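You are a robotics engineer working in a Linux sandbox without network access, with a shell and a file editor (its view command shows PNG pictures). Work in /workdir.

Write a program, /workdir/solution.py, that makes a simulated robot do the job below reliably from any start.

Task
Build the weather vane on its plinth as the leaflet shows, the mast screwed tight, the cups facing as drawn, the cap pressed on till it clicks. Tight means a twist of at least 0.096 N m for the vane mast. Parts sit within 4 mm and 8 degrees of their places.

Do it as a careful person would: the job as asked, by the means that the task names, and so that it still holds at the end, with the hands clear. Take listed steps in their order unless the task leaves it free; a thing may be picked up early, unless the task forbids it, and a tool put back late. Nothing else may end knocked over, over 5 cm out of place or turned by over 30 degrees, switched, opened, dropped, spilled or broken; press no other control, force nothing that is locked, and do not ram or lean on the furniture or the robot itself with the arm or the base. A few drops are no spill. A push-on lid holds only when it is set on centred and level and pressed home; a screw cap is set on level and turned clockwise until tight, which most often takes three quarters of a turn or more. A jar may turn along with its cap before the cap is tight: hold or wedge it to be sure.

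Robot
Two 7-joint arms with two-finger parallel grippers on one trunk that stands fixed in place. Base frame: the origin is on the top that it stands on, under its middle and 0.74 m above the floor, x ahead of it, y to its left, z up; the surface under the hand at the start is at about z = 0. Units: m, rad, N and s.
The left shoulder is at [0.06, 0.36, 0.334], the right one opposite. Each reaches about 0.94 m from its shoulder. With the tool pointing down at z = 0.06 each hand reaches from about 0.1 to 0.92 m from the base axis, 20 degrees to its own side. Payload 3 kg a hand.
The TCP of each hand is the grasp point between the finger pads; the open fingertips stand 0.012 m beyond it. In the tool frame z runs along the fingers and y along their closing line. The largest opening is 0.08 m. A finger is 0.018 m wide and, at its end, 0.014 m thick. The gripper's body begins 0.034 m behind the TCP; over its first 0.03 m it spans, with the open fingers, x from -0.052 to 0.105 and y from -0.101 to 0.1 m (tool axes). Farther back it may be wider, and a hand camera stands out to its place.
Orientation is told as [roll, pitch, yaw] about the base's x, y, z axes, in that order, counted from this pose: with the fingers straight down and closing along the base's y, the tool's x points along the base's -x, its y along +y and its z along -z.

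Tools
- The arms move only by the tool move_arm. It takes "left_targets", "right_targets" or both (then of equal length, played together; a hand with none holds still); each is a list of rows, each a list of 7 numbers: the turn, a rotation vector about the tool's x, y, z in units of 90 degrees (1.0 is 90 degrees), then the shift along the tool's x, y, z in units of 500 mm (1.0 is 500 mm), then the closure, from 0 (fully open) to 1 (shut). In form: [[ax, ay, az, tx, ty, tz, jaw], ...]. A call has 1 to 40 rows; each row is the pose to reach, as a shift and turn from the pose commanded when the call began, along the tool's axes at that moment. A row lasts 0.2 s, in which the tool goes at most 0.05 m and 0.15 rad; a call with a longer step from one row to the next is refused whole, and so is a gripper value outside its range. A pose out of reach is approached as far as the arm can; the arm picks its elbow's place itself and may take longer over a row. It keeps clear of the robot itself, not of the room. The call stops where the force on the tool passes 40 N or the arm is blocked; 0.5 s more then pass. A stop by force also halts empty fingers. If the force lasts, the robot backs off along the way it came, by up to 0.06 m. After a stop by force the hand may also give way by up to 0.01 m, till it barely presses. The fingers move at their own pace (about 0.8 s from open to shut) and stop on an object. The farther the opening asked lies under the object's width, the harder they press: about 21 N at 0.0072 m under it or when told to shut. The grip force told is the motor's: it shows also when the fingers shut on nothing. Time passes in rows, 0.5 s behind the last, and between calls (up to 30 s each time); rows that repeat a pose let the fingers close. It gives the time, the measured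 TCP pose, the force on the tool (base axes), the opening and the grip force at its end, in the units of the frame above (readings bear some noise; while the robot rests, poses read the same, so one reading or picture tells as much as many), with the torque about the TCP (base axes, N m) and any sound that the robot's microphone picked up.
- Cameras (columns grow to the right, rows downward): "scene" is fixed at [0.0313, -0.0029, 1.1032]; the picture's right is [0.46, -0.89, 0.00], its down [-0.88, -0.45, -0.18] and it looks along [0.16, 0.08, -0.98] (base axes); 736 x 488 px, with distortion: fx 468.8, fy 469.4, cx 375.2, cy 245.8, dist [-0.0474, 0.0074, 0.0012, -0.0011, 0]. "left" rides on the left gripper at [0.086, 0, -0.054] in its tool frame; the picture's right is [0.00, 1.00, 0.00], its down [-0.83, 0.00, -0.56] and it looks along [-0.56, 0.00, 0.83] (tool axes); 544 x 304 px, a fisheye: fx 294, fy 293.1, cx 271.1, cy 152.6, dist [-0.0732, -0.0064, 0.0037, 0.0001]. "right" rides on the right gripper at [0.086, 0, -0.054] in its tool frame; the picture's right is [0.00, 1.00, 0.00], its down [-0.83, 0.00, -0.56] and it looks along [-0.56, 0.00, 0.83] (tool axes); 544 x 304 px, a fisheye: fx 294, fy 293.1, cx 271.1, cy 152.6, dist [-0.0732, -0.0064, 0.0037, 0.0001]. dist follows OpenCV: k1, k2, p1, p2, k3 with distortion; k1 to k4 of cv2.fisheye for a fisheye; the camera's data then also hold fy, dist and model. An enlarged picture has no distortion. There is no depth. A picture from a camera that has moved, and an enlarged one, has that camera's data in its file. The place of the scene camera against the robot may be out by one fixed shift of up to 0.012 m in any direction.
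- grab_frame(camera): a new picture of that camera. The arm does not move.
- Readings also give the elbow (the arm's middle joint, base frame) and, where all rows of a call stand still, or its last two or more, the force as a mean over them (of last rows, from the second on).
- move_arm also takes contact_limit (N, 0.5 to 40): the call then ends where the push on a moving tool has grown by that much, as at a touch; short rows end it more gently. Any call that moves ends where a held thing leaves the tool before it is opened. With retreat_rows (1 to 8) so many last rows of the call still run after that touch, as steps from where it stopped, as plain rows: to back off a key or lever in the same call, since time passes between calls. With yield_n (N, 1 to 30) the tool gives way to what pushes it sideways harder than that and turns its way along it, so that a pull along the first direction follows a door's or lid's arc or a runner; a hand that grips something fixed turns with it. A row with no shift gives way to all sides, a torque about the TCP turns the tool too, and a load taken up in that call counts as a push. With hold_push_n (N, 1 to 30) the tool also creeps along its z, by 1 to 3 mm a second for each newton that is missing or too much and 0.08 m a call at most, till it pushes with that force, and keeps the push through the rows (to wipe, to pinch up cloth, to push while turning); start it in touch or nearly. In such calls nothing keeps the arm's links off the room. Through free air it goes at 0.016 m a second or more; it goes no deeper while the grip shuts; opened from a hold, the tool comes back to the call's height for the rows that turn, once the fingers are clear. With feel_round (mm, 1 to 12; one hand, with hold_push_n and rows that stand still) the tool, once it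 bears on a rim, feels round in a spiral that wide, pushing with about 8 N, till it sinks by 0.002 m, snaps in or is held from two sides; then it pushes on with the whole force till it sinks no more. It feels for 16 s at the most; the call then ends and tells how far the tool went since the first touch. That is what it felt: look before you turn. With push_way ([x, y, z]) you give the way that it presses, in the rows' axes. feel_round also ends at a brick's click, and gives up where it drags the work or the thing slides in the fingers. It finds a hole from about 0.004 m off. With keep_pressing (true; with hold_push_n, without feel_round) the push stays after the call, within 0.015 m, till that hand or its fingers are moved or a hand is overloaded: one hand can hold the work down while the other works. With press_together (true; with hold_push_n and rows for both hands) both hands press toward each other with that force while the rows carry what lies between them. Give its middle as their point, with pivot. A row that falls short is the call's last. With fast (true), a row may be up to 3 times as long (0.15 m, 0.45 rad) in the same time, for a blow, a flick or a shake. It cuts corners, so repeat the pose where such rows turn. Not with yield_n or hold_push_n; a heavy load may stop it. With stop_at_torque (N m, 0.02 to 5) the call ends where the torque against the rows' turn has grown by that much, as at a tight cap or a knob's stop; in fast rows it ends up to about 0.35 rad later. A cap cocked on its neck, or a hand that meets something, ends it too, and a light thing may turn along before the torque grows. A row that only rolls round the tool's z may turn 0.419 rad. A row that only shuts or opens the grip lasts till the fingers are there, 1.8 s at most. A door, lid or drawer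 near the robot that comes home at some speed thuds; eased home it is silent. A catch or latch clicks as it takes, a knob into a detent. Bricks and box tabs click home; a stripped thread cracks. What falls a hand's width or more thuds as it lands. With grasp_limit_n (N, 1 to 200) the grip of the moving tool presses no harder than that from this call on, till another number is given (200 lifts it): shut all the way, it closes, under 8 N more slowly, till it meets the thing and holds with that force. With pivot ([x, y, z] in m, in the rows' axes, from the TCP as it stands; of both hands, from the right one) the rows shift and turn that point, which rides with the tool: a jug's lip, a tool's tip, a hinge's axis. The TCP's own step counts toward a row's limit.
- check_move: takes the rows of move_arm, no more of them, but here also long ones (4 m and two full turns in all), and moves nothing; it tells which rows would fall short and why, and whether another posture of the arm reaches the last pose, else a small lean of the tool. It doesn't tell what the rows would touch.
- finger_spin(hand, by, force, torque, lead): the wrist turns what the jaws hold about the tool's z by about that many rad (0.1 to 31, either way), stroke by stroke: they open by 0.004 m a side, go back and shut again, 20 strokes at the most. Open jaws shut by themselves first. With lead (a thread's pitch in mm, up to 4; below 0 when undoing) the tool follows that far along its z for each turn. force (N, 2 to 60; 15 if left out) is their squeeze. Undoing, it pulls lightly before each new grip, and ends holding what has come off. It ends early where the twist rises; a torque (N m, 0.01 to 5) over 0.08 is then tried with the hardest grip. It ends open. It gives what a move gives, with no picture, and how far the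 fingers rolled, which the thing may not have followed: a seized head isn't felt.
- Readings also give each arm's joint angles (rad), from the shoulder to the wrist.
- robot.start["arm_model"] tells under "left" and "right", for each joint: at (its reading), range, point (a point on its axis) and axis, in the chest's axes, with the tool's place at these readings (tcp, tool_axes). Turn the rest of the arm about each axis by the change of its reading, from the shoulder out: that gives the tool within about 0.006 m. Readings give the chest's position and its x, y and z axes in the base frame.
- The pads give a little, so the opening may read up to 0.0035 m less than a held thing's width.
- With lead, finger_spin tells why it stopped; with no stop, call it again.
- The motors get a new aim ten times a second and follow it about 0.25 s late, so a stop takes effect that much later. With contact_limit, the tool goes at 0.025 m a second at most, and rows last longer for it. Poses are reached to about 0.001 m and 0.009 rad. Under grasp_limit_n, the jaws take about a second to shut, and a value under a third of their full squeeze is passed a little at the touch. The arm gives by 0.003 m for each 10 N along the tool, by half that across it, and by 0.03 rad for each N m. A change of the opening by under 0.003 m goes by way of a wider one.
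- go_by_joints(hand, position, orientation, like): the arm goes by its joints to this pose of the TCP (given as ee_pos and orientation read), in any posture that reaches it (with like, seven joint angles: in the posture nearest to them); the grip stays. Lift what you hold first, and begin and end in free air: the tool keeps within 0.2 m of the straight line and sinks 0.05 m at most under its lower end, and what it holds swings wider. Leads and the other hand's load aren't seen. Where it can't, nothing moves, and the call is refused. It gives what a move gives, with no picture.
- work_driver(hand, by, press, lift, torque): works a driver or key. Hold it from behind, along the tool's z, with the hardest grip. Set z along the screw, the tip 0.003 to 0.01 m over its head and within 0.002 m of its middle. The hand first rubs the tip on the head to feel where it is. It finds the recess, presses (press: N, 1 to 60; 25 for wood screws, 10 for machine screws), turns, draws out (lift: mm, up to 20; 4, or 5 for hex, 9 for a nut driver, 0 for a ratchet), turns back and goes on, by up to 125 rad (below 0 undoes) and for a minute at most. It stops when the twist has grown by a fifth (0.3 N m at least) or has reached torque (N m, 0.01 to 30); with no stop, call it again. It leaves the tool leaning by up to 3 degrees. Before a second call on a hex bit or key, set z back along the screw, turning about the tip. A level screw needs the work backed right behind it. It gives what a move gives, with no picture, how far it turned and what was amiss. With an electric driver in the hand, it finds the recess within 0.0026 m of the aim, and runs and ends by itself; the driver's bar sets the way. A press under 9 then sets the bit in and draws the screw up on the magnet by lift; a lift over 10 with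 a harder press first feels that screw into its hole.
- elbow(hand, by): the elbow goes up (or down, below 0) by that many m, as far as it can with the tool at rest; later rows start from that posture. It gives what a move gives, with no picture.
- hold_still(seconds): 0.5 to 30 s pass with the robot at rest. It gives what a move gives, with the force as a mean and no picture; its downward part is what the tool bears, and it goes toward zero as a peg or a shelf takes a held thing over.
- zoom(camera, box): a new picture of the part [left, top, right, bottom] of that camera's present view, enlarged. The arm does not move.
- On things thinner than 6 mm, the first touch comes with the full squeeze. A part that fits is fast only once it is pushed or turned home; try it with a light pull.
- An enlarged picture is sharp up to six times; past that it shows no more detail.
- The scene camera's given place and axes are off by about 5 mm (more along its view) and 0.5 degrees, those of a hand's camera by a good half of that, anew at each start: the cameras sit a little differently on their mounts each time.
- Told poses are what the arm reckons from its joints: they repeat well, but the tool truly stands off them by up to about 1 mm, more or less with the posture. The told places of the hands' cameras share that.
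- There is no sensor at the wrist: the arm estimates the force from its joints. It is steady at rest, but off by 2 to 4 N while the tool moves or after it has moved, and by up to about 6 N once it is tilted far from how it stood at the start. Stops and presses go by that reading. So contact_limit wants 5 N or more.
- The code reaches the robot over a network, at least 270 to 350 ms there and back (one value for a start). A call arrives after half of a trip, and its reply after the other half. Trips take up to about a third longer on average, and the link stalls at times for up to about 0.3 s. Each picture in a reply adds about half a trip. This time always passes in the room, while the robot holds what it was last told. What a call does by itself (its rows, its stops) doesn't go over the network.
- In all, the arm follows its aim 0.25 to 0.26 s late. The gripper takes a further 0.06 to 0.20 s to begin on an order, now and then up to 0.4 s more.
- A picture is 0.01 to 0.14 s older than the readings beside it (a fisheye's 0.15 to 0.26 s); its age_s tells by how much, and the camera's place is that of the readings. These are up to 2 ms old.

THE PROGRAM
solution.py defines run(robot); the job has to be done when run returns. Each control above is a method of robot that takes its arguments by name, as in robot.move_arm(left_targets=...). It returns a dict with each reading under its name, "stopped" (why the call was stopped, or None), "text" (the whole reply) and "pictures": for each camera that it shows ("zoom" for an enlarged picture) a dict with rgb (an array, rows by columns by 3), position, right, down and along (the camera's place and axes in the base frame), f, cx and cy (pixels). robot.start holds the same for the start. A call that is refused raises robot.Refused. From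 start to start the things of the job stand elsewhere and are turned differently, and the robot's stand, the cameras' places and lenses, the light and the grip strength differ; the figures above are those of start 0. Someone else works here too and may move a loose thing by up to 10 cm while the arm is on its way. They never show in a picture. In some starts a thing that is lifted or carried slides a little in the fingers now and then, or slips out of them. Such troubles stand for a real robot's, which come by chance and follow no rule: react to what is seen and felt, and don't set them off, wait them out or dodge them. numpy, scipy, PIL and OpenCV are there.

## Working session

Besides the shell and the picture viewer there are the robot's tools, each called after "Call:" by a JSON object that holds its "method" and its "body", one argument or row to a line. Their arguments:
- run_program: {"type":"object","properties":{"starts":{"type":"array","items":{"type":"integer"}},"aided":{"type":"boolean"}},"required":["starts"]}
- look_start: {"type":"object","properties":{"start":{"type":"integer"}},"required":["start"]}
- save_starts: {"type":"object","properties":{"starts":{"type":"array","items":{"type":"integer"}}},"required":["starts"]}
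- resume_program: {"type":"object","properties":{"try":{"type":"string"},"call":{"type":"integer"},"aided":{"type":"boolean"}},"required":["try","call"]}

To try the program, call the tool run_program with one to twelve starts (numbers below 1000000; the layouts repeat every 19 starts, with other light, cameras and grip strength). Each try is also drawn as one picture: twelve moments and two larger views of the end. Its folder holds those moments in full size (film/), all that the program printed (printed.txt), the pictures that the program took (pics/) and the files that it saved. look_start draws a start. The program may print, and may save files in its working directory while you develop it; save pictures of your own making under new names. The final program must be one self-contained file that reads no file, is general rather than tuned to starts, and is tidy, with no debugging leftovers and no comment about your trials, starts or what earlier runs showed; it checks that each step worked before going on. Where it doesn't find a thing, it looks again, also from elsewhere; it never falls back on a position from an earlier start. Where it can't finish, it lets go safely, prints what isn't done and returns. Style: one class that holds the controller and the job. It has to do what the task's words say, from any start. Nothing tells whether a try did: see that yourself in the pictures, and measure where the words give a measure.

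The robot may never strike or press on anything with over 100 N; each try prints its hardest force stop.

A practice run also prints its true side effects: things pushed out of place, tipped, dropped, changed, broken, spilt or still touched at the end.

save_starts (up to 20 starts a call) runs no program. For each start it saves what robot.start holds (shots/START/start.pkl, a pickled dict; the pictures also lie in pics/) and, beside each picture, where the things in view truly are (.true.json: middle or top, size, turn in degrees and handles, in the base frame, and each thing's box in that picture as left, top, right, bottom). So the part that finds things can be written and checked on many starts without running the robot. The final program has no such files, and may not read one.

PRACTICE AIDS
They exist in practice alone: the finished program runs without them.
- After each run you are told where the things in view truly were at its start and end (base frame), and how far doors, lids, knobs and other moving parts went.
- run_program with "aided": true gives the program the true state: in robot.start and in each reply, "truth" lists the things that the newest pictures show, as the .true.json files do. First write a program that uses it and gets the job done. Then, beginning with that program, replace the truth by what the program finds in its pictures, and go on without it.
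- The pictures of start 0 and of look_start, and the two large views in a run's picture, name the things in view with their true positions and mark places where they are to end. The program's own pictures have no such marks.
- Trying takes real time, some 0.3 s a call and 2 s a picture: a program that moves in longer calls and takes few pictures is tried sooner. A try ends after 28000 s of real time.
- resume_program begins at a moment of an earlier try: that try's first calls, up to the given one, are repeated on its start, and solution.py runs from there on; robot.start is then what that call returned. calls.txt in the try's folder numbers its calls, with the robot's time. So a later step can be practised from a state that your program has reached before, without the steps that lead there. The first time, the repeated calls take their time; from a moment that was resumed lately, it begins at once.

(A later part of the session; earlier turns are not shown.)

```bash
cd /workdir; sed -n 1,430p dev/p6_job.py
```

```text
# ----------------------------------------------------------------------------------------------------- the job

TOOL_DOWN = np.diag([-1.0, 1.0, -1.0])
COMPASS = ('red', 'green', 'blue', 'yellow')  # north, west, south, east: anticlockwise from above
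PLINTH_HEIGHT = 24.5 * MM
SPINDLE_TIP = 192 * MM
MAST_TORQUE = 0.14
APPROACH = 0.06

# How far a thing may be off from where it is expected: as a rule, and after a mishap.
RESTING = slack(3, 0.4, 5, 1), slack(6, 6, 12, 3)
HELD = slack(1.2, 2, 2), slack(5, 10, 10)
SEATED = slack(1, 1.5, 2, 1.5), slack(2, 4, 10, 4)
FIXED = slack(1, 0.3, 1), slack(3, 1, 4, 1.5)


def make_thing(name, colour, base=None, place=(0, 0, 0), yaw=0.0, entry=None, proud=0):
    """A thing of the kit with its seat on another one.

    It first meets that one `entry` above the seat, and stays `proud` of it until it is screwed or pressed home.
    """
    m, local = KIT[name], yawed(yaw, np.array(place) * MM)
    seat = Record(base=base, local=local, entry=entry or m.peg or SPINDLE_TIP - local[2, 3], proud=proud * MM)
    return Record(name=name, colour=colour, model=m, seat=seat, T=None, built=base is None, fast=not proud,
                  handy=None, spot=None)


def leaflet(plinth):
    """The steps of the leaflet.  Each is a list of parts, which may go on in any order."""
    quarters = [k * PI / 2 for k in range(4)]
    mast = make_thing('mast', 'wood', plinth, entry=11.2 * MM, proud=4)
    shaft = make_thing('shaft', 'wood', mast, (0, 0, 98.5), -PI / 2)
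    cross = make_thing('cross', 'wood', mast, (0, 0, 160.5))
    return [[mast],
            [make_thing('tile', colour, plinth, rot(Z * way) @ (53, 0, 0), way + PI / 2)
             for way, colour in zip(quarters, COMPASS)],
            [make_thing('bead', 'white', mast, (0, 0, 84.5))],
            [shaft],
            [make_thing('fin', 'blue', shaft, (-80, 0, 16)), make_thing('head', 'red', shaft, (80, 0, 16))],
            [make_thing('spacer', 'black', mast, (0, 0, 118.5))],
            [cross],
            [make_thing('cup', colour, cross, rot(Z * way) @ (66, 0, 10), way - PI / 2)
             for way, colour in zip(quarters, ('white', 'white', 'white', 'red'))],
            [make_thing('cap', 'black', mast, (0, 0, 183), proud=4)]]


def levelled(T):
    return yawed(heading(T[:3, 0]), T[:3, 3])


class VaneBuilder:
    """The controller and the job.  A move that goes wrong raises RuntimeError, and the step is taken up again."""

    def __init__(self, robot):
        self.robot, self.reading = robot, robot.start
        self.hands = [self.make_hand('left', 1), self.make_hand('right', -1)]
        self.hands[0].other, self.hands[1].other = self.hands[::-1]
        self.plinth = make_thing('plinth', 'brown')
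        self.steps = leaflet(self.plinth)
        self.parts = [part for step in self.steps for part in step]
        self.board = Record(model=BOARD, T=pose((0.3, 0, 0.02)), built=True)
        self.walls = np.array([0.72, 0.53])
        self.stand = as_balls([(-0.01, 0, z) for z in np.arange(0, 1, 0.04)] + [(0.04, 0, 0.04)], 0.06)
        self.fixtures, self.free = self.stand, np.zeros((0, 3))
        self.unsure, self.clicked, self.tried, self.failures = True, False, None, []
        self.random = np.random.default_rng(0)
        self.read()

    def make_hand(self, name, side):
        start = self.robot.start
        picture = start['pictures'][name]
        hand = Record(name=name, side=side, arm=make_arm(start['arm_model'][name], np.array(start['chest position'])),
                      lens=picture, aim=self.told_pose(name), closure=0.0, load=None, grasp=None, trail=[],
                      work=None, calibrated=False)
        axes = np.stack([picture['right'], picture['down'], picture['along']], 1)
        hand.mount = inv(hand.aim) @ pose(picture['position'], rot(rotvec(axes)))
        hand.rest = pose((0.36, 0.38 * side, 0.52), TOOL_DOWN @ rot(Y * 0.25))
        hand.rest_q = inverse(hand.arm, hand.rest)[0][0]
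        return hand

    @property
    def floor(self):
        return 0.03 if self.plinth.T is None else self.plinth.T[2, 3] - PLINTH_HEIGHT

    def place(self, seat):
        """The pose of a seat, also of one on a part that is still to be built in."""
        return (seat.base.T if seat.base.built else self.place(seat.base.seat)) @ seat.local

    # ------------------------------------------------------------------------------------------------- the steps

    def build(self):
        try:
            for step in self.steps:
                self.take_step(step)
        except (RuntimeError, self.robot.Refused) as trouble:
            print(f'Stopped, as {trouble}.')
        self.withdraw()
        left = [f'{part.colour} {part.name}' for part in self.parts if not (part.built and part.fast)]
        print(f'Not done: {", ".join(left)}.' if left else 'The weather vane is built.')

    def take_step(self, step):
        self.failures, troubles = [], 0
        while not all(part.built and part.fast for part in step):
            self.tried = None
            try:
                self.advance(step)
            except (RuntimeError, self.robot.Refused) as trouble:
                troubles += 1
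                if troubles > 5 + len(step):
                    raise
                print(f'{step[0].name}: {trouble}; trying again')
                self.failures += [(self.tried.hand, self.tried.q)] if self.tried else []
                self.unsure = True

    def advance(self, step):
        """Makes the next move toward the end of a step."""
        for hand in self.hands:
            self.back_off(hand)
        holder = next((hand for hand in self.hands if hand.load), None)
        waiting = [part for part in step if not part.built]
        if holder:
            self.deliver(holder, any(part is holder.load for part in waiting))
        elif self.unsure:
            self.survey()
        elif not waiting:
            (self.tighten if step[0].name == 'mast' else self.press_cap)(step[0])
        else:
            self.pick(self.next_pick(waiting))

    def next_pick(self, waiting):
        """A way to take a part that will be hard to get at later, else one of the step, else one in its way."""
        loose = [part for part in self.parts if not part.built and part.T is not None]
        later = [part for part in loose if not any(part is other for other in waiting)]
        waiting = [part for part in waiting if part.T is not None]
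        for part in later:
            if part.handy is None:
                part.handy = self.will_be_handy(part, part.T)
        plans = itertools.chain((self.plan_aside(part) for part in later if not part.handy),
                                (self.plan(part, part.seat, self.surroundings(part)) for part in waiting),
                                (self.plan_aside(part) for part in waiting),
                                (self.plan_aside(part) for part in loose for other in waiting
                                 if part is not other and norm((part.T - other.T)[:3, 3]) < 0.11))
        plan = next(filter(None, plans), None)
        if not plan:
            raise RuntimeError('no part of it can be reached' if waiting else 'a part is not to be seen')
        return plan[0]

    def deliver(self, hand, due):
        """Sets the held part into its seat if it is due and the grip suits; else stands it on the board."""
        part = hand.load
        self.measure([self.look_at(hand, part)], [(part, HELD)])
        option = self.plan_held(hand, part.seat) if due and not part.spot else None
        if option:
            self.set_in(option)
        else:
            self.set_aside(hand, self.spots(part))

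    def withdraw(self):
        """Puts down what a hand still holds, and takes both hands clear."""
        for hand in sorted(self.hands * 2, key=lambda hand: hand.load is None):
            try:
                self.back_off(hand)
                if hand.load:
                    self.set_aside(hand, self.spots(hand.load, for_good=True))
                self.travel(hand, hand.rest, hand.rest_q)
            except (RuntimeError, self.robot.Refused) as trouble:
                print(f'The {hand.name} hand is not clear yet, as {trouble}.')

    # ---------------------------------------------------------------------------------------------- handling parts

    def go_to(self, option):
        """Takes the hand to where an option begins."""
        self.tried = option
        self.make_room(option)
        if not option.hand.load:
            self.open(option.hand, option.opening)
        self.travel(option.hand, option.start, option.start_q)
        option.hand.work = option

    def reach_for(self, option, leeways):
        """Takes a close look at the part, then brings the fingers to it."""
        hand, part, expected = option.hand, option.part, option.part.T
        self.go_to(option)
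        if not self.measure([self.look_at(hand, part)], [(part, leeways)]):
            raise RuntimeError(f'the {part.name} is not where it was')
        if gap_between(part.model, expected, part.T) > 0.015:
            raise RuntimeError(f'the {part.name} has moved')
        T = part.T @ inv(expected) @ option.T
        self.move(hand, shifted(T, Z * max(0, self.floor + 0.7 * MM - self.lowest(T, option.opening))), pace=8 * MM)

    def pick(self, option):
        hand, part = option.hand, option.part
        self.reach_for(option, RESTING)
        self.open(hand, 0)
        if not 2 * MM < hand.opening < option.grip.width + 8 * MM:
            raise RuntimeError(f'the fingers missed the {part.name}')
        hand.load, hand.grasp, part.lay = part, inv(hand.T) @ part.T, part.T
        self.move(hand, shifted(hand.aim, Z * 0.012), shifted(hand.aim, Z * 0.05), pace=0.01)
        hand.work = None

    def let_go(self, hand):
        """Opens the fingers and draws them back."""
        hand.load = None
        self.open(hand, hand.work.opening)
        back = -hand.aim[:3, 2]
        self.move(hand, shifted(hand.aim, 0.01 * back), shifted(hand.aim, APPROACH * back), pace=0.015)
        hand.work = None

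    def back_off(self, hand):
        """Takes a hand whose work was broken off straight up into free air."""
        option, hand.work = hand.work, None
        if option:
            if not hand.load:
                self.open(hand, option.opening)
            rise = max(option.start[2, 3], option.T[2, 3] + 0.04) - hand.T[2, 3]
            if rise > 0:
                self.move(hand, shifted(hand.aim, Z * rise), pace=8 * MM)

    def set_aside(self, hand, spots):
        part = hand.load
        option = next(filter(None, (self.plan_held(hand, spot) for spot in spots)), None)
        part.spot = part.handy = None
        if not option:
            raise RuntimeError(f'there is no place for the {part.name}')
        self.go_to(option)
        self.move(hand, shifted(option.T, Z * 8 * MM), pace=0.015)
        self.move(hand, shifted(option.T, -Z * 1.5 * MM), pace=MM, contact_limit=8)
        part.T = self.place(option.seat) @ option.same
        self.let_go(hand)
        if not self.measure([self.look_at(hand, part)], [(part, RESTING)]):
            raise RuntimeError(f'the {part.name} did not stay where it was put')

    def set_in(self, option):
        """Sets the held part into its seat, watched by the other hand, and sees that it stays there."""
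        hand, part, seat = option.hand, option.part, option.seat
        self.go_to(option)
        hand.grasp = hand.grasp @ inv(option.same)
        self.read()
        self.post_watcher(option)
        self.find_hole(hand, part)
        for _ in range(3):
            depth = self.height(part) - max(option.drop, seat.proud)
            if depth < 0.8 * MM:
                break
            reach = depth + 1.5 * MM + hand.aim[2, 3] - hand.T[2, 3]
            self.move(hand, shifted(hand.aim, -Z * reach), pace=max(1.5 * MM, reach / 20), contact_limit=10)
            self.watch(hand, part, HELD)
        if self.height(part) - max(option.drop, seat.proud) > 3 * MM:
            raise RuntimeError(f'the {part.name} sticks on its way in')
        self.turn_true(hand, seat.base)
        self.let_go(hand)
        part.T = shifted(self.place(seat), Z * seat.proud)
        self.watch(hand, part, SEATED)
        part.built = self.sits(part)
        if not part.built:
            raise RuntimeError(f'the {part.name} does not sit right')

    def find_hole(self, hand, part):
        """Pecks at the seat, correcting after each peck, until the part's tip is in."""
        entry, tip, lag = part.seat.entry, -Z * part.model.peg, np.zeros(3)
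        self.watch(hand, part, HELD)
        for peck in range(20):
            lag += (apply(hand.aim @ hand.grasp, tip) - apply(part.T, tip) - lag) * (0.5, 0.5, 0)
            dither = self.random.normal(0, 0.03 * MM * peck, 3) * (1, 1, 0)
            aim = shifted(levelled(self.place(part.seat)) @ inv(hand.grasp), Z * entry + lag + dither)
            if norm(rotvec((inv(aim) @ hand.T)[:3, :3])) > 0.25:
                raise RuntimeError(f'the {part.name} has slid in the fingers')
            above = shifted(aim, Z * 6 * MM)
            if peck:
                lift = shifted(hand.aim, Z * (above - hand.aim)[2, 3])
                self.move(hand, lift, above, above, shifted(aim, -Z * 3.5 * MM), pace=2.5 * MM)
            else:
                self.move(hand, shifted(aim, Z * 0.012), above, pace=5 * MM)
            self.watch(hand, part, HELD)
            if self.height(part) < entry - 2 * MM:
                return
        raise RuntimeError(f'the {part.name} does not go in')

    def height(self, part):
        return (inv(self.place(part.seat)) @ part.T)[2, 3]

    def sits(self, part):
        home = shifted(self.place(part.seat), Z * (0 if part.fast else part.seat.proud))
        return min(norm((part.T @ same - home)[:3, 3]) + 0.03 * norm(rotvec((inv(home) @ part.T @ same)[:3, :3]))
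                   * (len(part.model.same) < 12) for same in part.model.same) < 5 * MM

    def turn_true(self, hand, base):
        """Turns the arrow or the rotor to face as drawn, by the part that the hand holds in it."""
        if base.name in ('shaft', 'cross'):
            error = wrap(heading(self.place(base.seat)[:3, 0]) - heading(base.T[:3, 0]))
            if abs(error) > 0.012:
                turns_ = [np.append(np.zeros(5), turn) for turn in np.linspace(0, error, 5)[1:]]
                self.move(hand, *(twisted(hand.aim, turn, base.T[:3, 3]) for turn in turns_), pace=4 * MM)
                self.carry(base, twisted(base.T, turns_[-1], base.T[:3, 3]))

    def from_above(self, part, height, width):
        """The best way to bring a hand straight down to a part on the plinth, with room for the wrist to roll."""
        upright = grips([(0, 0, height)], Y, width, leans=[0])
        options = [option for hand in self.hands
                   for option in self.pickings(hand, part, upright, self.surroundings(part))]
        for option in options:
            option.cost += (option.q[6] - (option.hand.arm.low[6] + option.hand.arm.high[6]) / 2) ** 2
        plan = self.cheapest([[option] for option in options])
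        if not plan:
            raise RuntimeError(f'the {part.name} is out of reach')
        return plan[0]

    def tighten(self, mast):
        option = self.from_above(mast, 173, 6)
        hand = option.hand
        self.reach_for(option, SEATED)
        for _ in range(4):
            reply = self.call('finger_spin', hand=hand.name, by=30, force=15, torque=MAST_TORQUE, lead=1.0)
            hand.aim, hand.closure = hand.T, 1 - hand.opening / 0.08
            if reply['stopped']:
                break
        self.let_go(hand)
        self.post_watcher(option)
        mast.T = shifted(self.place(mast.seat), Z * MM)
        self.watch(hand, mast, SEATED)
        mast.fast = 'torque asked' in reply['text'] and self.height(mast) < 1.8 * MM
        if not mast.fast:
            raise RuntimeError('the mast is not tight')
        mast.T = self.place(mast.seat)

    def press_cap(self, cap):
        """Presses the cap home with the shut fingertips, harder each time, until it clicks."""
        option = self.from_above(cap, 33, 0)
        hand = option.hand
        self.reach_for(option, SEATED)
        self.open(hand, 0)
        above = hand.aim
        for limit in (12, 22, 32):
            if not self.clicked:
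                self.move(hand, shifted(above, -Z * 0.028), pace=MM, contact_limit=limit)
                self.move(hand, above, pace=5 * MM)
        self.let_go(hand)
        cap.T = self.place(cap.seat)
        cap.built = self.measure([self.look_at(hand, cap)], [(cap, SEATED)])
        cap.fast = self.clicked
        if not (cap.built and cap.fast):
            raise RuntimeError('the cap has not clicked home')

    # --------------------------------------------------------------------------------------------------- planning

    def plan(self, part, seat, balls):
        """The best pair of a way to take the part and a way to bring it to the seat with that same grip."""
        chains = []
        for hand in self.hands:
            pickings = self.pickings(hand, part, part.model.grips, balls)
            usable = [grip for grip in part.model.grips if any(option.grip is grip for option in pickings)]
            settings = self.settings(hand, part, usable, seat, balls)
            chains += [[first, then] for first in pickings for then in settings if then.grip is first.grip]
        return self.cheapest(chains)

    def plan_held(self, hand, seat):
        held = Record(T=inv(hand.grasp), width=hand.opening, cost=0.0)
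        options = self.settings(hand, hand.load, [held], seat, self.surroundings(hand.load))
        return (self.cheapest([[option] for option in options]) or [None])[0]

    def plan_aside(self, part):
        """A way to move a part to a handier spot, if it is one that stands by itself."""
        balls = self.surroundings(part)
        if part.name in ('tile', 'fin', 'head') or not self.cheapest(
                [[option] for hand in self.hands for option in self.pickings(hand, part, part.model.grips, balls)]):
            return None
        for spot in self.spots(part):
            plan = self.plan(part, spot, balls)
            if plan:
                part.spot = spot
                return plan
        return None

    def will_be_handy(self, part, T):
        """Whether the part, lying at T, can be taken to its seat when its turn comes."""
        turn = next(k for k, step in enumerate(self.steps) if any(part is other for other in step))
        before = [other for step in self.steps[:turn] for other in step if not other.built]
        ghosts = [as_balls(apply(self.place(other.seat), other.model.points))
                  for other in before + self.steps[turn] if other is not part]
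        plan = self.plan(Record(model=part.model, T=T), part.seat,
                         np.concatenate([self.surroundings(part, *before), *ghosts]))
        return bool(plan) and sum(option.cost for option in plan) < 9

    def spots(self, part, for_good=False):
        """Free places on the board where the part can stand and will be handy, the roomiest first."""
        if part.spot:
            yield part.spot
        others = self.surroundings(part)
        room = cdist(self.free[:, :2], others[others[:, 2] > self.floor + 0.012, :2]).min(1)
        room -= norm(part.model.corners[:, :2]).max()
        merit = (room.clip(max=0.08) + 0.7 * norm(self.free - self.plinth.T[:3, 3]).clip(max=0.26)
                 - 0.1 * norm(self.free - part.T[:3, 3]) + self.random.normal(0, 0.008, len(room)))
        for k in [k for k in np.argsort(-merit) if room[k] > 0.015][:16]:
            T = yawed(self.random.uniform(-PI, PI), (*self.free[k, :2], self.floor + part.model.peg))
            if for_good or self.will_be_handy(part, T):
                yield Record(base=self.board, local=inv(self.board.T) @ T, entry=0.02)

    def pickings(self, hand, part, grips_, balls):
        """The ways in which the hand reaches the part where it lies."""
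        options = []
        for grip, same in itertools.product(grips_, part.model.same):
            T, opening = part.T @ same @ grip.T, min(0.08, grip.width + 0.018)
            rise = max(0, self.floor + MM - self.lowest(T, opening)) if T[2, 2] < 0.1 else np.inf
            if rise < 8 * MM:
                T = shifted(T, Z * rise)
                options.append(Record(grip=grip, T=T, start=shifted(T, -APPROACH * T[:3, 2]), opening=opening,
                                      seat=None, own=part.T, cost=grip.cost + 1 + T[2, 2] + 150 * rise))
        return self.in_reach(hand, part, options, balls)

    def settings(self, hand, part, grips_, seat, balls):
        """The ways in which the hand reaches a seat with the part."""
        options, goal = [], levelled(self.place(seat))
        for grip, same in itertools.product(grips_, part.model.same):
            T = goal @ same @ grip.T
            if T[2, 2] < 0.2 and grip.cost < 2.5:
                options.append(Record(grip=grip, T=T, start=shifted(T, Z * (seat.entry + 0.025)), same=same, seat=seat,
                                      own=goal, opening=min(0.08, grip.width + 0.012), cost=1 + T[2, 2]))
        return self.in_reach(hand, part, options, balls)

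    def in_reach(self, hand, part, options, balls):
        if not options:
            return []
        starts, start_costs = inverse(hand.arm, [option.start for option in options])
        ends, end_costs = inverse(hand.arm, [option.T for option in options], starts)
        balls = np.concatenate([balls, self.robot_balls(hand.other, hand.other.rest_q)])
        for option, start, end, cost in zip(options, starts, ends, np.maximum(start_costs, end_costs)):
            option.hand, option.part, option.start_q, option.q, option.balls = hand, part, start, end, balls
            option.checks = [self.arm_risk, self.hand_risk]
```

```bash
cd /workdir; sed -n 431,862p dev/p6_job.py
```

```text
            option.cost += cost + 0.02 * norm(start - hand.q) ** 2 + 3 * max(0, -0.06 - hand.side * option.T[1, 3])
            option.cost += sum(0.4 + 2 * (norm(end - q) < 0.5) for other, q in self.failures if other is hand)
            option.cost += np.inf if norm(end - start) > 0.8 else 0
        return [option for option in options if np.isfinite(option.cost)]

    @staticmethod
    def cheapest(chains):
        """The chain of options with the least cost.  Risks add to the cost and are only worked out where needed."""
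        queue = sorted((sum(option.cost for option in chain), k) for k, chain in enumerate(chains))
        while queue:
            bound, k = heapq.heappop(queue)
            option = max(chains[k], key=lambda option: len(option.checks))
            if sum(option.cost for option in chains[k]) <= bound:
                if not option.checks:
                    return chains[k]
                option.cost += option.checks.pop()(option)
            total = sum(option.cost for option in chains[k])
            if np.isfinite(total):
                heapq.heappush(queue, (total, k))
        return None

    @staticmethod
    def hand_risk(option):
        """How near the hand comes to other things.  Where the spindle is in its way, the part slides the last bit."""
        T, boxes, option.drop = option.T, hand_model(round(option.opening / MM)).boxes, 0.0
        balls = option.balls[norm(option.balls[:, :3] - apply(T, -0.09 * Z)) < 0.21 + option.balls[:, 3]]
        top = option.seat.entry + 0.025 if option.seat else 0.05
        if option.seat:
            drops = np.arange(0, max(MM, option.seat.entry - 0.025), 4 * MM)
            first = bisect.bisect(drops, False, key=lambda drop: box_gap(shifted(T, Z * drop), boxes, balls) > 5 * MM)
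            option.drop = drops[min(first, len(drops) - 1)]
        own, T = shifted(option.own, Z * option.drop), shifted(T, Z * option.drop)
        retreat = [shifted(T, -back * T[:3, 2]) for back in (0, 0.015, 0.035, APPROACH)]
        option.path = [shifted(T, Z * rise) for rise in np.linspace(0, top - option.drop, 3)] + retreat[1:]
        gap = 1
        for step in option.path:
            gap = min(gap, box_gap(step, boxes, balls))
            if gap < 2.5 * MM:
                return np.inf
        own = as_balls(apply(own, option.part.model.points))
        if any(box_gap(step, boxes, own) < 0.7 * MM for step in retreat):
            return np.inf
        return 2 * max(0, 1 - gap / 0.012) ** 2 + 15 * option.drop

    def arm_risk(self, option):
        option.postures, costs = inverse(option.hand.arm, [option.path[k] for k in (0, 2, -1)], option.q)
        gaps = self.gaps(option.hand, option.postures, hand_model(round(option.opening / MM)).boxes, option.balls)
        return 0 if np.isfinite(costs).all() and gaps.min() > 2.5 * MM else np.inf

    @staticmethod
    def lowest(T, opening):
        boxes = hand_model(round(opening / MM)).boxes
        return T[2, 3] + (boxes[:, 0] @ T[2, :3] - boxes[:, 1] @ np.abs(T[2, :3])).min()

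    def known(self, *left_out):
        return [t for t in (self.plinth, *self.parts) if t.T is not None and not any(t is out for out in left_out)]

    def surroundings(self, *left_out):
        return np.concatenate([self.fixtures] + [as_balls(apply(t.T, t.model.points)) for t in self.known(*left_out)])

    @staticmethod
    def robot_balls(hand, q):
        """Balls round an arm and its hand, with some room to spare."""
        T, balls = links(hand.arm, q[None])
        grid = [(0, y, z, 40) for y in (-70, -35, 0, 35, 70) for z in (-55, -95, -130)]
        grid += [(0, y, -8, 24) for y in (-45, -15, 15, 45)] + [(88, 0, -60, 30), (50, 0, -80, 25), (-40, 0, -60, 28)]
        grid = np.array(grid) * MM
        return np.concatenate([balls[0], np.hstack([apply(T[0], grid[:, :3]), grid[:, 3:]])]) + (0, 0, 0, 0.015)

    def gaps(self, hand, postures, boxes, balls):
        """For each posture, the least distance of the arm and its hand from the balls and the walls."""
        result = []
        for T, own in zip(*links(hand.arm, postures)):
            moving = own[4:]
            high = balls[balls[:, 2] + balls[:, 3] > (moving[:, 2] - moving[:, 3]).min() - 0.03]
            middles, halves = apply(T, boxes[:, 0]), boxes[:, 1] @ np.abs(T[:3, :3]).T
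            result.append(min(box_gap(T, boxes, np.concatenate([balls, own[:13]])),
                              (cdist(moving[:, :3], high[:, :3]) - moving[:, 3:] - high[:, 3]).min(initial=1),
                              (self.walls - (middles + halves)[:, :2]).min(),
                              (self.walls - moving[:, :2] - moving[:, 3:]).min(),
                              (moving[:, 2] - moving[:, 3]).min() - self.floor,
                              (middles - halves)[:, 2].min() - self.floor + 2.5 * MM))
        return np.array(result)

    def hand_boxes(self, hand):
        boxes = hand_model(round(hand.opening / MM)).boxes
        if hand.load is None:
            return boxes
        return np.concatenate([boxes, [bounds(apply(hand.grasp, solid)) for solid in hand.load.model.solids]])

    def make_room(self, option):
        """Sends the other arm to rest if it stands in the way of an option."""
        hand = option.hand
        boxes, balls = hand_model(round(option.opening / MM)).boxes, self.robot_balls(hand.other, hand.other.q)
        if self.gaps(hand, np.vstack([option.postures, option.start_q]), boxes, balls).min() < 2.5 * MM:
            self.park(hand.other)

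    def park(self, hand):
        if norm(hand.q - hand.rest_q) > 0.2:
            self.travel(hand, hand.rest, hand.rest_q, insist=False)

    def travel(self, hand, T, q, insist=True):
        """Goes through free air to a pose and posture."""
        route = self.route(hand, T, q)
        if route is None and insist:
            self.park(hand.other)
            route = self.route(hand, T, q)
        if route is None:
            raise RuntimeError('no free way for the arm')
        for T, q in route:
            hand.trail.append((hand.T, hand.q))
            reply = self.call('go_by_joints', hand=hand.name, position=T[:3, 3].tolist(), like=q.tolist(),
                              orientation=Rotation.from_matrix(T[:3, :3] @ TOOL_DOWN).as_euler('xyz').tolist())
            self.after_move(hand, T, reply)

    def route(self, hand, T, q):
        """The shortest free way by a few poses between, as a list of poses and postures; None if there is none."""
        if norm(q - hand.q) < 1e-3:
            return []
        boxes = self.hand_boxes(hand)
        balls = np.concatenate([self.surroundings(hand.load), self.robot_balls(hand.other, hand.other.q)])
        ends = [(hand.T, hand.q), (T, q)]
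        nodes = ends + [(hand.rest, hand.rest_q)] + hand.trail[-3:]
        shifts = [Z * rise for rise in (0.06, 0.14, 0.24)] + [Z * 0.1 + Y * 0.12 * hand.side, Z * 0.3 + Y * 0.1 * hand.side]
        for end, posture in ends:
            vias = [shifted(end, shift) for shift in (*shifts, Z * 0.03 - 0.12 * end[:3, 2])]
            nodes += [(via, at) for via, at, cost in zip(vias, *inverse(hand.arm, vias, posture)) if np.isfinite(cost)]
        end_gaps = self.gaps(hand, np.array([hand.q, q]), boxes, balls)

        def risk(i, j):
            (a, first), (b, last) = nodes[i], nodes[j]
            postures = np.linspace(first, last, 4 + int(np.abs(last - first) @ (20, 20, 12, 14, 6, 6, 3)))
            places = forward(hand.arm, postures)[0][:, :3, 3]
            line = np.linspace(a[:3, 3], b[:3, 3], 20)
            if cdist(places, line).min(1).max() > 0.17 or places[:, 2].min() < line[:, 2].min() - 0.04:
                return np.inf
            need = (end_gaps + 0.08 * cdist(places, [hand.T[:3, 3], T[:3, 3]])).min(1).clip(max=0.02) - 2 * MM
            worst = 0
            for k in (2, 0, 1, 3):
                gaps = self.gaps(hand, postures[k::4], boxes, balls)
                if (gaps < need[k::4].clip(max=8 * MM)).any():
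                    return np.inf
                worst = max(worst, (need[k::4] - gaps).max())
            return 250 * worst

        postures = np.array([posture for _, posture in nodes])
        lengths, tested = 0.7 + cdist(postures, postures), set()
        while True:
            before = dijkstra(lengths, indices=0, return_predecessors=True)[1]
            way = [1]
            while way[0] > 0:
                way.insert(0, before[way[0]])
            if way[0] < 0:
                return None
            leg = next((leg for leg in zip(way, way[1:]) if leg not in tested), None)
            if leg is None:
                return [nodes[k] for k in way[1:]]
            tested |= {leg, leg[::-1]}
            lengths[leg] = lengths[leg[::-1]] = lengths[leg] + risk(*leg)

    # ---------------------------------------------------------------------------------------------------- looking

    def look(self, hand, centre, radius):
        """An enlarged picture of a ball of space from a hand's camera."""
        local = apply(inv(hand.T @ hand.mount), centre)
        lens, off_axis = hand.lens, angle(local, Z)
        size = np.array(lens['rgb'].shape[1::-1])
        pixel = lens['f'] * off_axis * (1 + lens['dist'][0] * off_axis ** 2) * unit(local[:2])
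        half = np.clip(lens['f'] * radius / norm(local), 45, 150)
        middle = np.clip(pixel + (lens['cx'], lens['cy']), half, size - half)
        return self.zoom(hand, [*(middle - half), *(middle + half)])

    def zoom(self, hand, frame):
        picture = self.robot.zoom(camera=hand.name, box=[int(v) for v in frame])['pictures']['zoom']
        return make_view(picture['rgb'], hand.T @ hand.mount, picture['f'], picture['cx'], picture['cy'])

    def look_at(self, hand, thing):
        return self.look(hand, apply(thing.T, thing.model.middle), thing.model.radius + 0.012)

    def calibrate(self, hand):
        """Finds how the camera sits on the hand from its view of the open fingers."""
        views = [self.look(hand, apply(hand.T, (0, side * 0.05, -0.003)), 0.028) for side in (1, -1)]
        fingers = Record(model=OPEN_FINGERS, T=hand.T, pivot=hand.mount[:3, 3], slack=slack(5, 0.35, 0.35))
        fit(views, [fingers])
        if fingers.match > 0.75:
            hand.mount, hand.calibrated = inv(fingers.T) @ hand.T @ hand.mount, True

    def overview(self, first):
        """Enlarged pictures of the board from above by both hands; after the first ones, from somewhere else."""
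        views = []
        for hand in self.hands:
            ahead, aside = (0, 0) if first else self.random.uniform((-0.02, -0.08), (0.12, 0.08))
            T = pose((0.31 + ahead, self.board.T[1, 3] + hand.side * (0.24 + aside), 0.365),
                     TOOL_DOWN @ rot(Y * (0.3 + 2 * ahead)))
            self.open(hand, 0.08)
            self.travel(hand, T, inverse(hand.arm, T)[0][0])
        for hand in self.hands:
            if not hand.calibrated:
                self.calibrate(hand)
            views += [self.zoom(hand, (left, 10, left + 220, 230)) for left in (40, 162, 284) if hand.calibrated]
        return views

    def survey(self):
        """Finds the loose parts anew.  While one is missing or doubtful, it looks again from elsewhere."""
        views, found = [], []
        sought = sorted((part for part in self.parts if not part.built),
                        key=lambda part: -norm(bounds(np.concatenate(part.model.dyed))[1]) + (part.colour == 'black'))
        for attempt, needed in enumerate((0.55, 0.45, 0.4, 0.35)):
            views += self.overview(first=attempt == 0)
            if views and (self.plinth.T is not None or self.find_plinth(views)):
                self.sort_out(views, [part for part in self.parts if part.built] + found)
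                found += [part for part in sought if not any(part is other for other in found)
                          and self.find_part(views, part, found, needed)]
                if len(found) == len(sought):
                    break
        if self.plinth.T is None:
            raise RuntimeError('the plinth is not to be seen')
        for part in sought:
            if not any(part is other for other in found):
                part.T = None
        self.map_board(views)
        self.unsure = False

    def sort_out(self, views, known):
        for view in views:
            classify(view, self.board)
            for thing in *self.hand_models(), Record(model=LABEL, T=self.board.T), *known:
                blot(view, thing)

    def find_plinth(self, views):
        """Finds the plinth, and north by the colours of the compass on it."""
        for view in views:
            classify(view, self.board)
        best = find(views, self.plinth, self.hand_models(), lambda view, pixel: self.board.T[2, 3])
        if best.score < 0.3:
            return False
        point = part_model([box((14, 32), 10, (0, 0.5))])
        self.plinth.T = levelled(max((best.T @ same for same in best.model.same), key=lambda T: sum(
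            agreement(views, Record(model=point, colour=colour, T=T @ yawed(k * PI / 2)))[0]
            for k, colour in enumerate(COMPASS))))
        self.board.T = yawed(wrap(heading(best.T[:3, 0]), PI / 2), best.T[:3, 3] - Z * PLINTH_HEIGHT)
        self.walls = self.board.T[:2, 3] + ROOM
        return True

    def find_part(self, views, part, found, needed):
        def ground_at(view, pixel):
            top = self.plinth.T[2, 3]
            return top if lies_over(self.plinth, back_project(view, pixel, top)) else self.floor

        likely = [self.place(part.seat)] * part.seat.base.built + [part.T] * (part.T is not None)
        others = [thing for thing in self.known() if thing.built] + found + self.hand_models()
        best = find(views, part, others, ground_at, likely)
        if best.score < needed:
            return False
        if part.T is None or gap_between(part.model, part.T, best.T) > 6 * MM:
            part.handy = None
        part.T, part.spot = best.T, None
        if self.sits(part):
            part.built, part.T = True, shifted(self.place(part.seat), Z * part.seat.proud)
        for view in views:
            blot(view, part)
        return True

    def map_board(self, views):
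        """Notes the bare places on the board, the low wooden holders and the leaflet that stands behind it."""
        grid = apply(self.board.T, [(x, y, 0) for x in np.arange(-0.11, 0.18, 0.01) for y in np.arange(-0.39, 0.4, 0.01)])
        bare, holders = np.zeros(len(grid), bool), [np.zeros((0, 3))]
        for view in views:
            empty = cv2.erode(np.uint8(view.maps['board'] > 0.3) & view.open, np.ones((25, 25)), borderValue=0)
            bare |= cv2.remap(empty, np.float32(project(view, grid))[None], None, cv2.INTER_NEAREST)[0] > 0
            wood = cv2.erode(np.uint8(view.maps['wood'] > 0.5) & view.open, RIM[:5, :5])
            holders.append(back_project(view, np.argwhere(wood[::4, ::4])[:, ::-1] * 4, self.floor + 0.01))
        holders = np.unique((np.concatenate(holders) / (5 * MM)).round(), axis=0) * 5 * MM
        holders[:, 2] = self.floor + 0.009
        self.free = grid[bare]
        self.fixtures = np.concatenate([self.stand, as_balls(holders), as_balls(apply(self.board.T, LEAFLET), 0.008)])

    def hand_models(self):
        return [Record(model=hand_model(round(hand.opening / MM)), T=hand.T) for hand in self.hands]

    def measure(self, views, subjects):
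        """Lays things, each given with its leeways, on the views; tells whether the first of them was recognised."""
        holder = next((hand for hand in self.hands if hand.load is subjects[0][0]), None)
        screens = self.hand_models() + self.known(*(thing for thing, _ in subjects))
        best, best_score = None, -1
        for wide in 0, 1:
            trials = []
            for thing, leeways in subjects:
                trial = Record(model=thing.model, T=thing.T, slack=leeways[wide])
                if leeways is RESTING:
                    trial.model = showing(thing.model, thing.T)
                elif leeways is HELD:
                    trial.pivot = apply(inv(holder.grasp), Z * 3 * MM)
                elif thing is not subjects[0][0]:
                    trial.T = self.unloaded(thing)
                trials.append(trial)
            fit(views, trials, screens)
            score = np.mean([trial.match for trial in trials]) - 0.05 * wide
            if score > best_score:
                best, best_score = trials, score
            if min(trial.match for trial in trials) > 0.8:
                break
        for (thing, _), trial in zip(subjects, best):
            thing.match = trial.match; thing.trial = trial; thing.wide = wide
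            if trial.match > 0.5:
                self.carry(thing, trial.T)
        if holder:
            holder.grasp = inv(holder.T) @ holder.load.T
        return best[0].match > 0.5

    def unloaded(self, thing):
        """The pose of a built thing when nothing presses on it: level, and at its height."""
        home = thing.T if thing is self.plinth else self.place(thing.seat)
        return yawed(heading((home if thing.name == 'mast' else thing.T)[:3, 0]), (*thing.T[:2, 3], home[2, 3]))

    def watch(self, hand, part, leeways):
        """Measures a part and the thing that it goes onto with both hands' cameras."""
        seat = part.seat
        centre = apply(self.place(seat), Z * (min(self.height(part), seat.entry) + 8 * MM))
        views = [self.look(h, centre, 0.045) for h in (hand, hand.other)]
        views[1].slack = slack(0.8, 0.12, 0.12)
        spins = seat.base.name in ('shaft', 'cross')
        if not self.measure(views, [(part, leeways), (seat.base, SEATED if spins else FIXED)]):
            raise RuntimeError(f'the {part.name} is not to be seen at its seat')

    def carry(self, base, T):
        """Gives a thing a new pose; all that is built on it goes along."""
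        for part in self.parts:
            if part.built and part.seat.base is base:
                self.carry(part, T @ inv(base.T) @ part.T)
        base.T = T

    def post_watcher(self, option):
        """Brings the free hand's camera to where it sees the part's seat from the side."""
        hand, watcher, part = option.hand, option.hand.other, option.part
        self.open(watcher, 0.08)
        target = apply(self.place(part.seat), Z * (part.seat.entry - part.model.peg + 4 * MM))
        holding = shifted(option.T, Z * part.seat.entry)
        screens = [Record(model=hand_model(round(hand.opening / MM)), T=holding)] + self.known(part, part.seat.base)
        first_sight = unit((apply(holding, hand.mount[:3, 3]) - target) * (1, 1, 0))
        balls = [self.robot_balls(hand, q) for q in (*option.postures, hand.q)]
        self.view_from_aside(watcher, target, screens, balls,
                             lambda sights: 3 * (sights @ first_sight) ** 2 + 3 * (sights[:, 2] + 0.35) ** 2)

    def view_from_aside(self, hand, target, screens, balls, dislike):
        """Takes a hand to a free place from which its camera sees the target, if there is one."""
        way, rise, distance, roll, pan, nod = self.random.uniform(
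            (-PI, 0.1, 0.2, -1.6, -0.5, -0.2), (PI, 1.0, 0.5, 1.6, 0.5, 0.3), (900, 6)).T
        sights = Rotation.from_euler('yz', np.stack([rise, way], 1))
        cameras = np.tile(np.eye(4), (len(way), 1, 1))
        cameras[:, :3, :3] = (sights.as_matrix() @ np.stack([Y, Z, X], 1)
                              @ Rotation.from_euler('xyz', np.stack([-nod, pan, roll], 1)).as_matrix())
        cameras[:, :3, 3] = target - distance[:, None] * sights.apply(X)
        tools = cameras @ inv(hand.mount)
        tools = tools[(tools[:, 2, 3] > self.floor + 0.05) & (hand.side * (tools[:, 1, 3] - target[1]) > -0.05)]
        postures, costs = inverse(hand.arm, tools)
        costs += 0.15 * norm(postures - hand.q)
        if self.in_view(hand, target):
            tools, postures, costs = np.vstack([tools, [hand.T]]), np.vstack([postures, hand.q]), np.append(costs, -0.3)
        eyes = (tools @ hand.mount)[:, :3, 3]
        costs += dislike(unit(target - eyes)) + 7 * norm(target - eyes)
        spots = target + np.concatenate([ring(8 * MM, z, 6) for z in (0, 6 * MM)])
        balls, boxes = np.concatenate([self.surroundings(), *balls]), self.hand_boxes(hand)
        ranking = []
        for k in np.argsort(costs)[:np.isfinite(costs).sum()]:
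            if len(ranking) > 2 and costs[k] > sorted(ranking)[2][0]:
                break
            if self.gaps(hand, postures[k][None], boxes, balls)[0] > 0.012:
                ranking.append((costs[k] + 8 * hidden(eyes[k], spots, screens, 0).mean(), k))
        for _, k in sorted(ranking)[:6]:
            if self.route(hand, tools[k], postures[k]) is not None:
                self.travel(hand, tools[k], postures[k])
                return

    @staticmethod
    def in_view(hand, point):
        x, y, z = apply(inv(hand.T @ hand.mount), point)
        return abs(x) < 0.6 * z and -0.35 * z < y < 0.25 * z

    # -------------------------------------------------------------------------------------------------- the robot

    def told_pose(self, name):
        turn = Rotation.from_euler('xyz', self.reading[name + '_orientation']).as_matrix()
        return pose(self.reading[name + '_ee_pos'], turn @ TOOL_DOWN)

    def read(self):
        for hand in self.hands:
            hand.T, hand.q = self.told_pose(hand.name), np.array(self.reading[hand.name + '_joint angles'])
            hand.opening = max(0.0, self.reading[hand.name + '_opening'])
            if hand.load:
                hand.load.T = hand.T @ hand.grasp

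    def call(self, control, **arguments):
        self.reading = getattr(self.robot, control)(**arguments)
        self.read()
        self.clicked |= 'click' in self.reading['text'] and self.parts[-2].built
        return self.reading

    def move(self, hand, *poses, pace=0.04, **options):
        """Moves the tool straight from pose to pose, by at most `pace` in a row."""
        rows, back = [], inv(hand.aim)
        last = np.zeros(6)
        for T in poses:
            relative = back @ T
            goal = np.concatenate([rotvec(relative[:3, :3]), relative[:3, 3]])
            count = int(max(norm((goal - last)[:3]) / 0.12, norm((goal - last)[3:]) / pace)) + 1
            rows += [[*(row[:3] / (PI / 2)), *(row[3:] / 0.5), hand.closure]
                     for row in np.linspace(last, goal, count + 1)[1:]]
            last = goal
        reply = self.call('move_arm', **{hand.name + '_targets': np.array(rows).tolist()}, **options)
        return self.after_move(hand, poses[-1], reply, touching=bool(options))

    def after_move(self, hand, aim, reply, touching=False):
        """Keeps track of the commanded pose and of the load; tells whether the move ran to its end."""
        complete = not reply['stopped'] and 'out of reach' not in reply['text']
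        hand.aim = aim if complete else hand.T
        if hand.load and hand.opening < 2 * MM:
            part, hand.load = hand.load, None
            part.T = part.lay
            raise RuntimeError(f'the {part.name} slipped out of the fingers')
        if not complete and not touching:
            raise RuntimeError(reply['stopped'] or 'a pose is out of reach')
        return complete

    def open(self, hand, opening):
        if abs(hand.closure - (1 - opening / 0.08)) > 0.01:
            hand.closure = 1 - opening / 0.08
            self.move(hand, hand.aim)


def run(robot):
    VaneBuilder(robot).build()
```

```bash
cd /workdir; cat dev/harness.py dev/fake.py dev/lg.py dev/mont.py; head -c 300 dev/model.py; ls; ls runs
```

```text
# ======================================================================= development harness (not part of the final)
import pickle, time, os, sys
from PIL import Image
NAMES={'north tile':('tile','red'),'east tile':('tile','yellow'),'south tile':('tile','blue'),'west tile':('tile','green'),'bearing bead':('bead','white'),
 'arrow shaft':('shaft','wood'),'arrow head':('head','red'),'tail fin':('fin','blue'),'spacer tube':('spacer','black'),'rotor cross':('cross','wood'),
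 'wind cup':('cup','white'),'vane mast':('mast','wood'),'spindle cap':('cap','black')}
def from_truth(t):
    name,colour=NAMES[t['name']]; m=KIT[name]; R=rot(Z*np.radians(t['yaw']-(90 if name=='cup' else 0)))
    return Record(name=name,colour=colour,model=m,T=pose(np.array(t['centre'])-R@m.middle,R),seat=None,tilt=t['tilt'])
def overlay(view,things,others=()):
    im=view.rgb.copy()
    for k,t in enumerate(things):
        _,px,_=edge_points(view,t,[o for o in (*things,*others) if o is not t],200)
        for u,v in px: cv2.circle(im,(int(round(u*8)),int(round(v*8))),6,[(0,255,255),(255,0,255)][k%2],-1,cv2.LINE_AA,3)
    return im[::-1,::-1]
class Dev(VaneBuilder):
    n=0; calls=0
    def __init__(s,robot):
        s.log=open('log.txt','w'); s.t0=time.time(); s.cpu=time.process_time(); super().__init__(robot)
    def note(s,*a,views=None,things=None):
        tag=''
        if views:
            s.n+=1; tag=f'#{s.n:03d}'
            ims=[overlay(v,things,[o for o in s.screens(*things)] if a[0]!='cal' else ()) for v in views]; H=max(i.shape[0] for i in ims)
            Image.fromarray(np.hstack([np.pad(i,((0,H-i.shape[0]),(0,0),(0,0))) for i in ims])).save(f'v{s.n:03d}.jpg',quality=88)
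            pickle.dump(dict(views=[(v.T,v.f,v.centre,cv2.imencode('.jpg',v.rgb,[1,97])[1]) for v in views],things=[(getattr(t,'name',''),t.T) for t in things],
               hands=[(h.T,h.opening) for h in s.hands],world=[(t.name,t.T) for t in s.things]),open(f'v{s.n:03d}.pkl','wb'))
        print(f"{s.reading['clock']:6.1f}",tag,*a,file=s.log,flush=True)
    def call(s,control,**k):
        cpu=time.process_time()-s.cpu
        try: r=super().call(control,**k)
        except s.robot.Refused as e: s.note('REFUSED',control,e); raise
        s.cpu=time.process_time()
        h=k.get('hand') or ('left' if 'left_targets' in k else 'right')
        extra=[l for l in r['text'].split('\n') if not l.startswith(('left_','right_','clock','chest','truth')) and 'joints allow' not in l and 'so far' not in l]
        s.note('  ',control[:4],h[0],r[h+'_ee_pos'],r[h+'_orientation'],'F',r[h+'_wrist_force'],'op',r[h+'_opening'],r[h+'_gripper_force'],
               {a:b for a,b in k.items() if a not in('hand','position','orientation','like','left_targets','right_targets')} or '',
               'dq %.2f'%np.abs(np.array(k['like'])-r[h+'_joint angles']).max() if 'like' in k else '','cpu %.1f'%cpu if cpu>1 else '',*extra)
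        return r
    def zoom(s,hand,frame):
        r=s.robot.zoom(camera=hand.name,box=[int(v) for v in frame]); p=r['pictures']['zoom']; s.truth=r.get('truth',[])
        return make_view(p['rgb'],hand.T@hand.mount,p['f'],p['cx'],p['cy'])
    def watch(s,hand,part,seat,*a):
        r=super().watch(hand,part,seat,*a)
        for x in (part,seat.base):
            mid=apply(x.T,x.model.middle)
            for t in getattr(s,'truth',[]):
                if NAMES.get(t['name'],[0])[0]==x.name and norm(t['centre']-mid)<0.03: s.note('     truth',x.name,t['centre'],t['yaw'],t['tilt'],'est-true',((mid-t['centre'])/MM).round(1))
        return r
    def inspect(s,*a):
        r=super().inspect(*a); return r or s.lenient
    lenient=False
"""kinematic stand-in for the robot: checks planning offline (no pictures)"""
import sys,json
src=''.join(open(f'/workdir/dev/{p}.py').read() for p in('p1_geom','p2_kit','p3_fit','p4_arm','p6_job','harness','aided'))
exec(compile(src,'all','exec'))
class Fake:
    class Refused(Exception): pass
    def __init__(s,n):
        s.start=pickle.load(open(f'/workdir/shots/{n}/start.pkl','rb'))
        tr=json.load(open(f'/workdir/shots/{n}/pics/000_scene.true.json')); s.start['truth']=tr if isinstance(tr,list) else tr['things']
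        s.r={k:v for k,v in s.start.items()}; s.r['text']=''; s.arm={h:make_arm(s.start['arm_model'][h],np.array([0,0,.334])) for h in('left','right')}; s.n=0
    def put(s,h,T,q):
        s.r[h+'_ee_pos']=T[:3,3].round(5).tolist(); s.r[h+'_orientation']=Rotation.from_matrix(T[:3,:3]@TOOL_DOWN).as_euler('xyz').round(5).tolist(); s.r[h+'_joint angles']=list(q); return dict(s.r)
    def go_by_joints(s,hand,position,orientation,like):
        s.r['clock']+=1.5+np.abs(np.array(like)-s.r[hand+'_joint angles']).max()*1.2; s.n+=1
        return s.put(hand,pose(position,Rotation.from_euler('xyz',orientation).as_matrix()@TOOL_DOWN),like)
    def move_arm(s,**k):
        h='left' if 'left_targets' in k else 'right'; row=np.array(k[h+'_targets'][-1]); assert len(k[h+'_targets'])<=40
        T=pose(s.r[h+'_ee_pos'],Rotation.from_euler('xyz',s.r[h+'_orientation']).as_matrix()@TOOL_DOWN)@pose(row[3:6]*.5,rot(row[:3]*PI/2))
        s.r[h+'_opening']=0.08*(1-row[6]) if row[6]<1 else s.width; s.r['clock']+=1+0.2*len(k[h+'_targets'])
        return s.put(h,T,inverse(s.arm[h],T,np.array(s.r[h+'_joint angles']))[0][0])
    def finger_spin(s,**k): return dict(s.r,stopped='tight')
class Off(Dev):
    def calibrate(s,hand): s.travel(hand,hand.rest,hand.rest_q)
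    def inspect(s,*a): return True
    def watch(s,*a): pass
    def pick(s,plan):
        o=plan[0]; s.robot.width=o.grip.width; b=plan[-1]
        print(f"  {o.part.name:6s}{o.part.colour:7s}{o.hand.name[0]} w{o.grip.width*1e3:.0f} tilt {np.degrees(angle(o.T[:3,2],-Z)):.0f}/{np.degrees(angle(b.T[:3,2],-Z)):.0f} cam{'up' if o.T[2,0]>=-0.01 else 'dn'} cost {o.cost:.1f} {b.cost:.1f} drop {b.drop*1e3:.0f} n{len(plan)} t{s.reading['clock']:.0f} j{s.robot.n} cpu{time.process_time()-s.c0:.0f}")
        super().pick(plan)
if __name__=='__main__':
  os.chdir('/tmp')
  for n in map(int,sys.argv[1:]):
    print('start',n); d=Off(Fake(n)); d.c0=time.process_time(); d.build()
import sys,re
# lg.py run t0 t1 [pattern]
f=sys.argv[1]; t0=float(sys.argv[2]) if len(sys.argv)>2 else 0; t1=float(sys.argv[3]) if len(sys.argv)>3 else 1e9; pat=sys.argv[4] if len(sys.argv)>4 else '.'
for l in open(f'/workdir/runs/{f}/log.txt'):
    try: t=float(l.split()[0])
    except Exception: continue
    if t0<=t<=t1 and re.search(pat,l):
        l=re.sub(r'\s+',' ',l).replace(', ',' ').replace('[ ','[').replace(' ]',']').replace("{'contact_limit': ",'CL').replace('(the readings are from after the stop); the commanded pose is now the measured one','')
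        print(re.sub(r'(?<![\d])0\.(?=\d)','.',l).strip()[:200])
import sys
from PIL import Image, ImageDraw
# usage: mont.py out cols size rot files...
out,cols,size,rot=sys.argv[1],int(sys.argv[2]),int(sys.argv[3]),int(sys.argv[4]); fs=sys.argv[5:]
ims=[Image.open(f).convert('RGB').rotate(rot) for f in fs]
h=int(size*max(i.height/i.width for i in ims))
W=Image.new('RGB',(cols*size,h*((len(fs)+cols-1)//cols)))
for i,(f,im) in enumerate(zip(fs,ims)):
    im=im.resize((size,int(size*im.height/im.width)),Image.LANCZOS); ImageDraw.Draw(im).text((3,3),f.split('/')[-1],fill=(255,255,0))
    W.paste(im,((i%cols)*size,(i//cols)*h))
W.save(out)
MODEL= {'left': {'at': [-0.20961, -0.20246, 0.02374, 2.47208, 0.00593, 0.87266, -0.18989], 'range': [[-2.86234, 2.86234], [-1.72788, 1.72788], [-2.86234, 2.86234], [0.10472, 3.03687], [-2.86234, 2.86234], [-0.57596, 3.12414], [-3.64774, 2.07694]], 'point': [[0.06, 0.36, 0.0], [0.06, 0.36, 0.0], [-0.dev
pics
runs
shots
solution.py
start0
002_start3
003_start14
004_start14
005_start14
006_start14
007_start0
007_start1
007_start12
007_start15
007_start4
007_start5
008_start14
008_start15
009_start11
009_start16
009_start3
009_start9
010_start3
010_start9
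```

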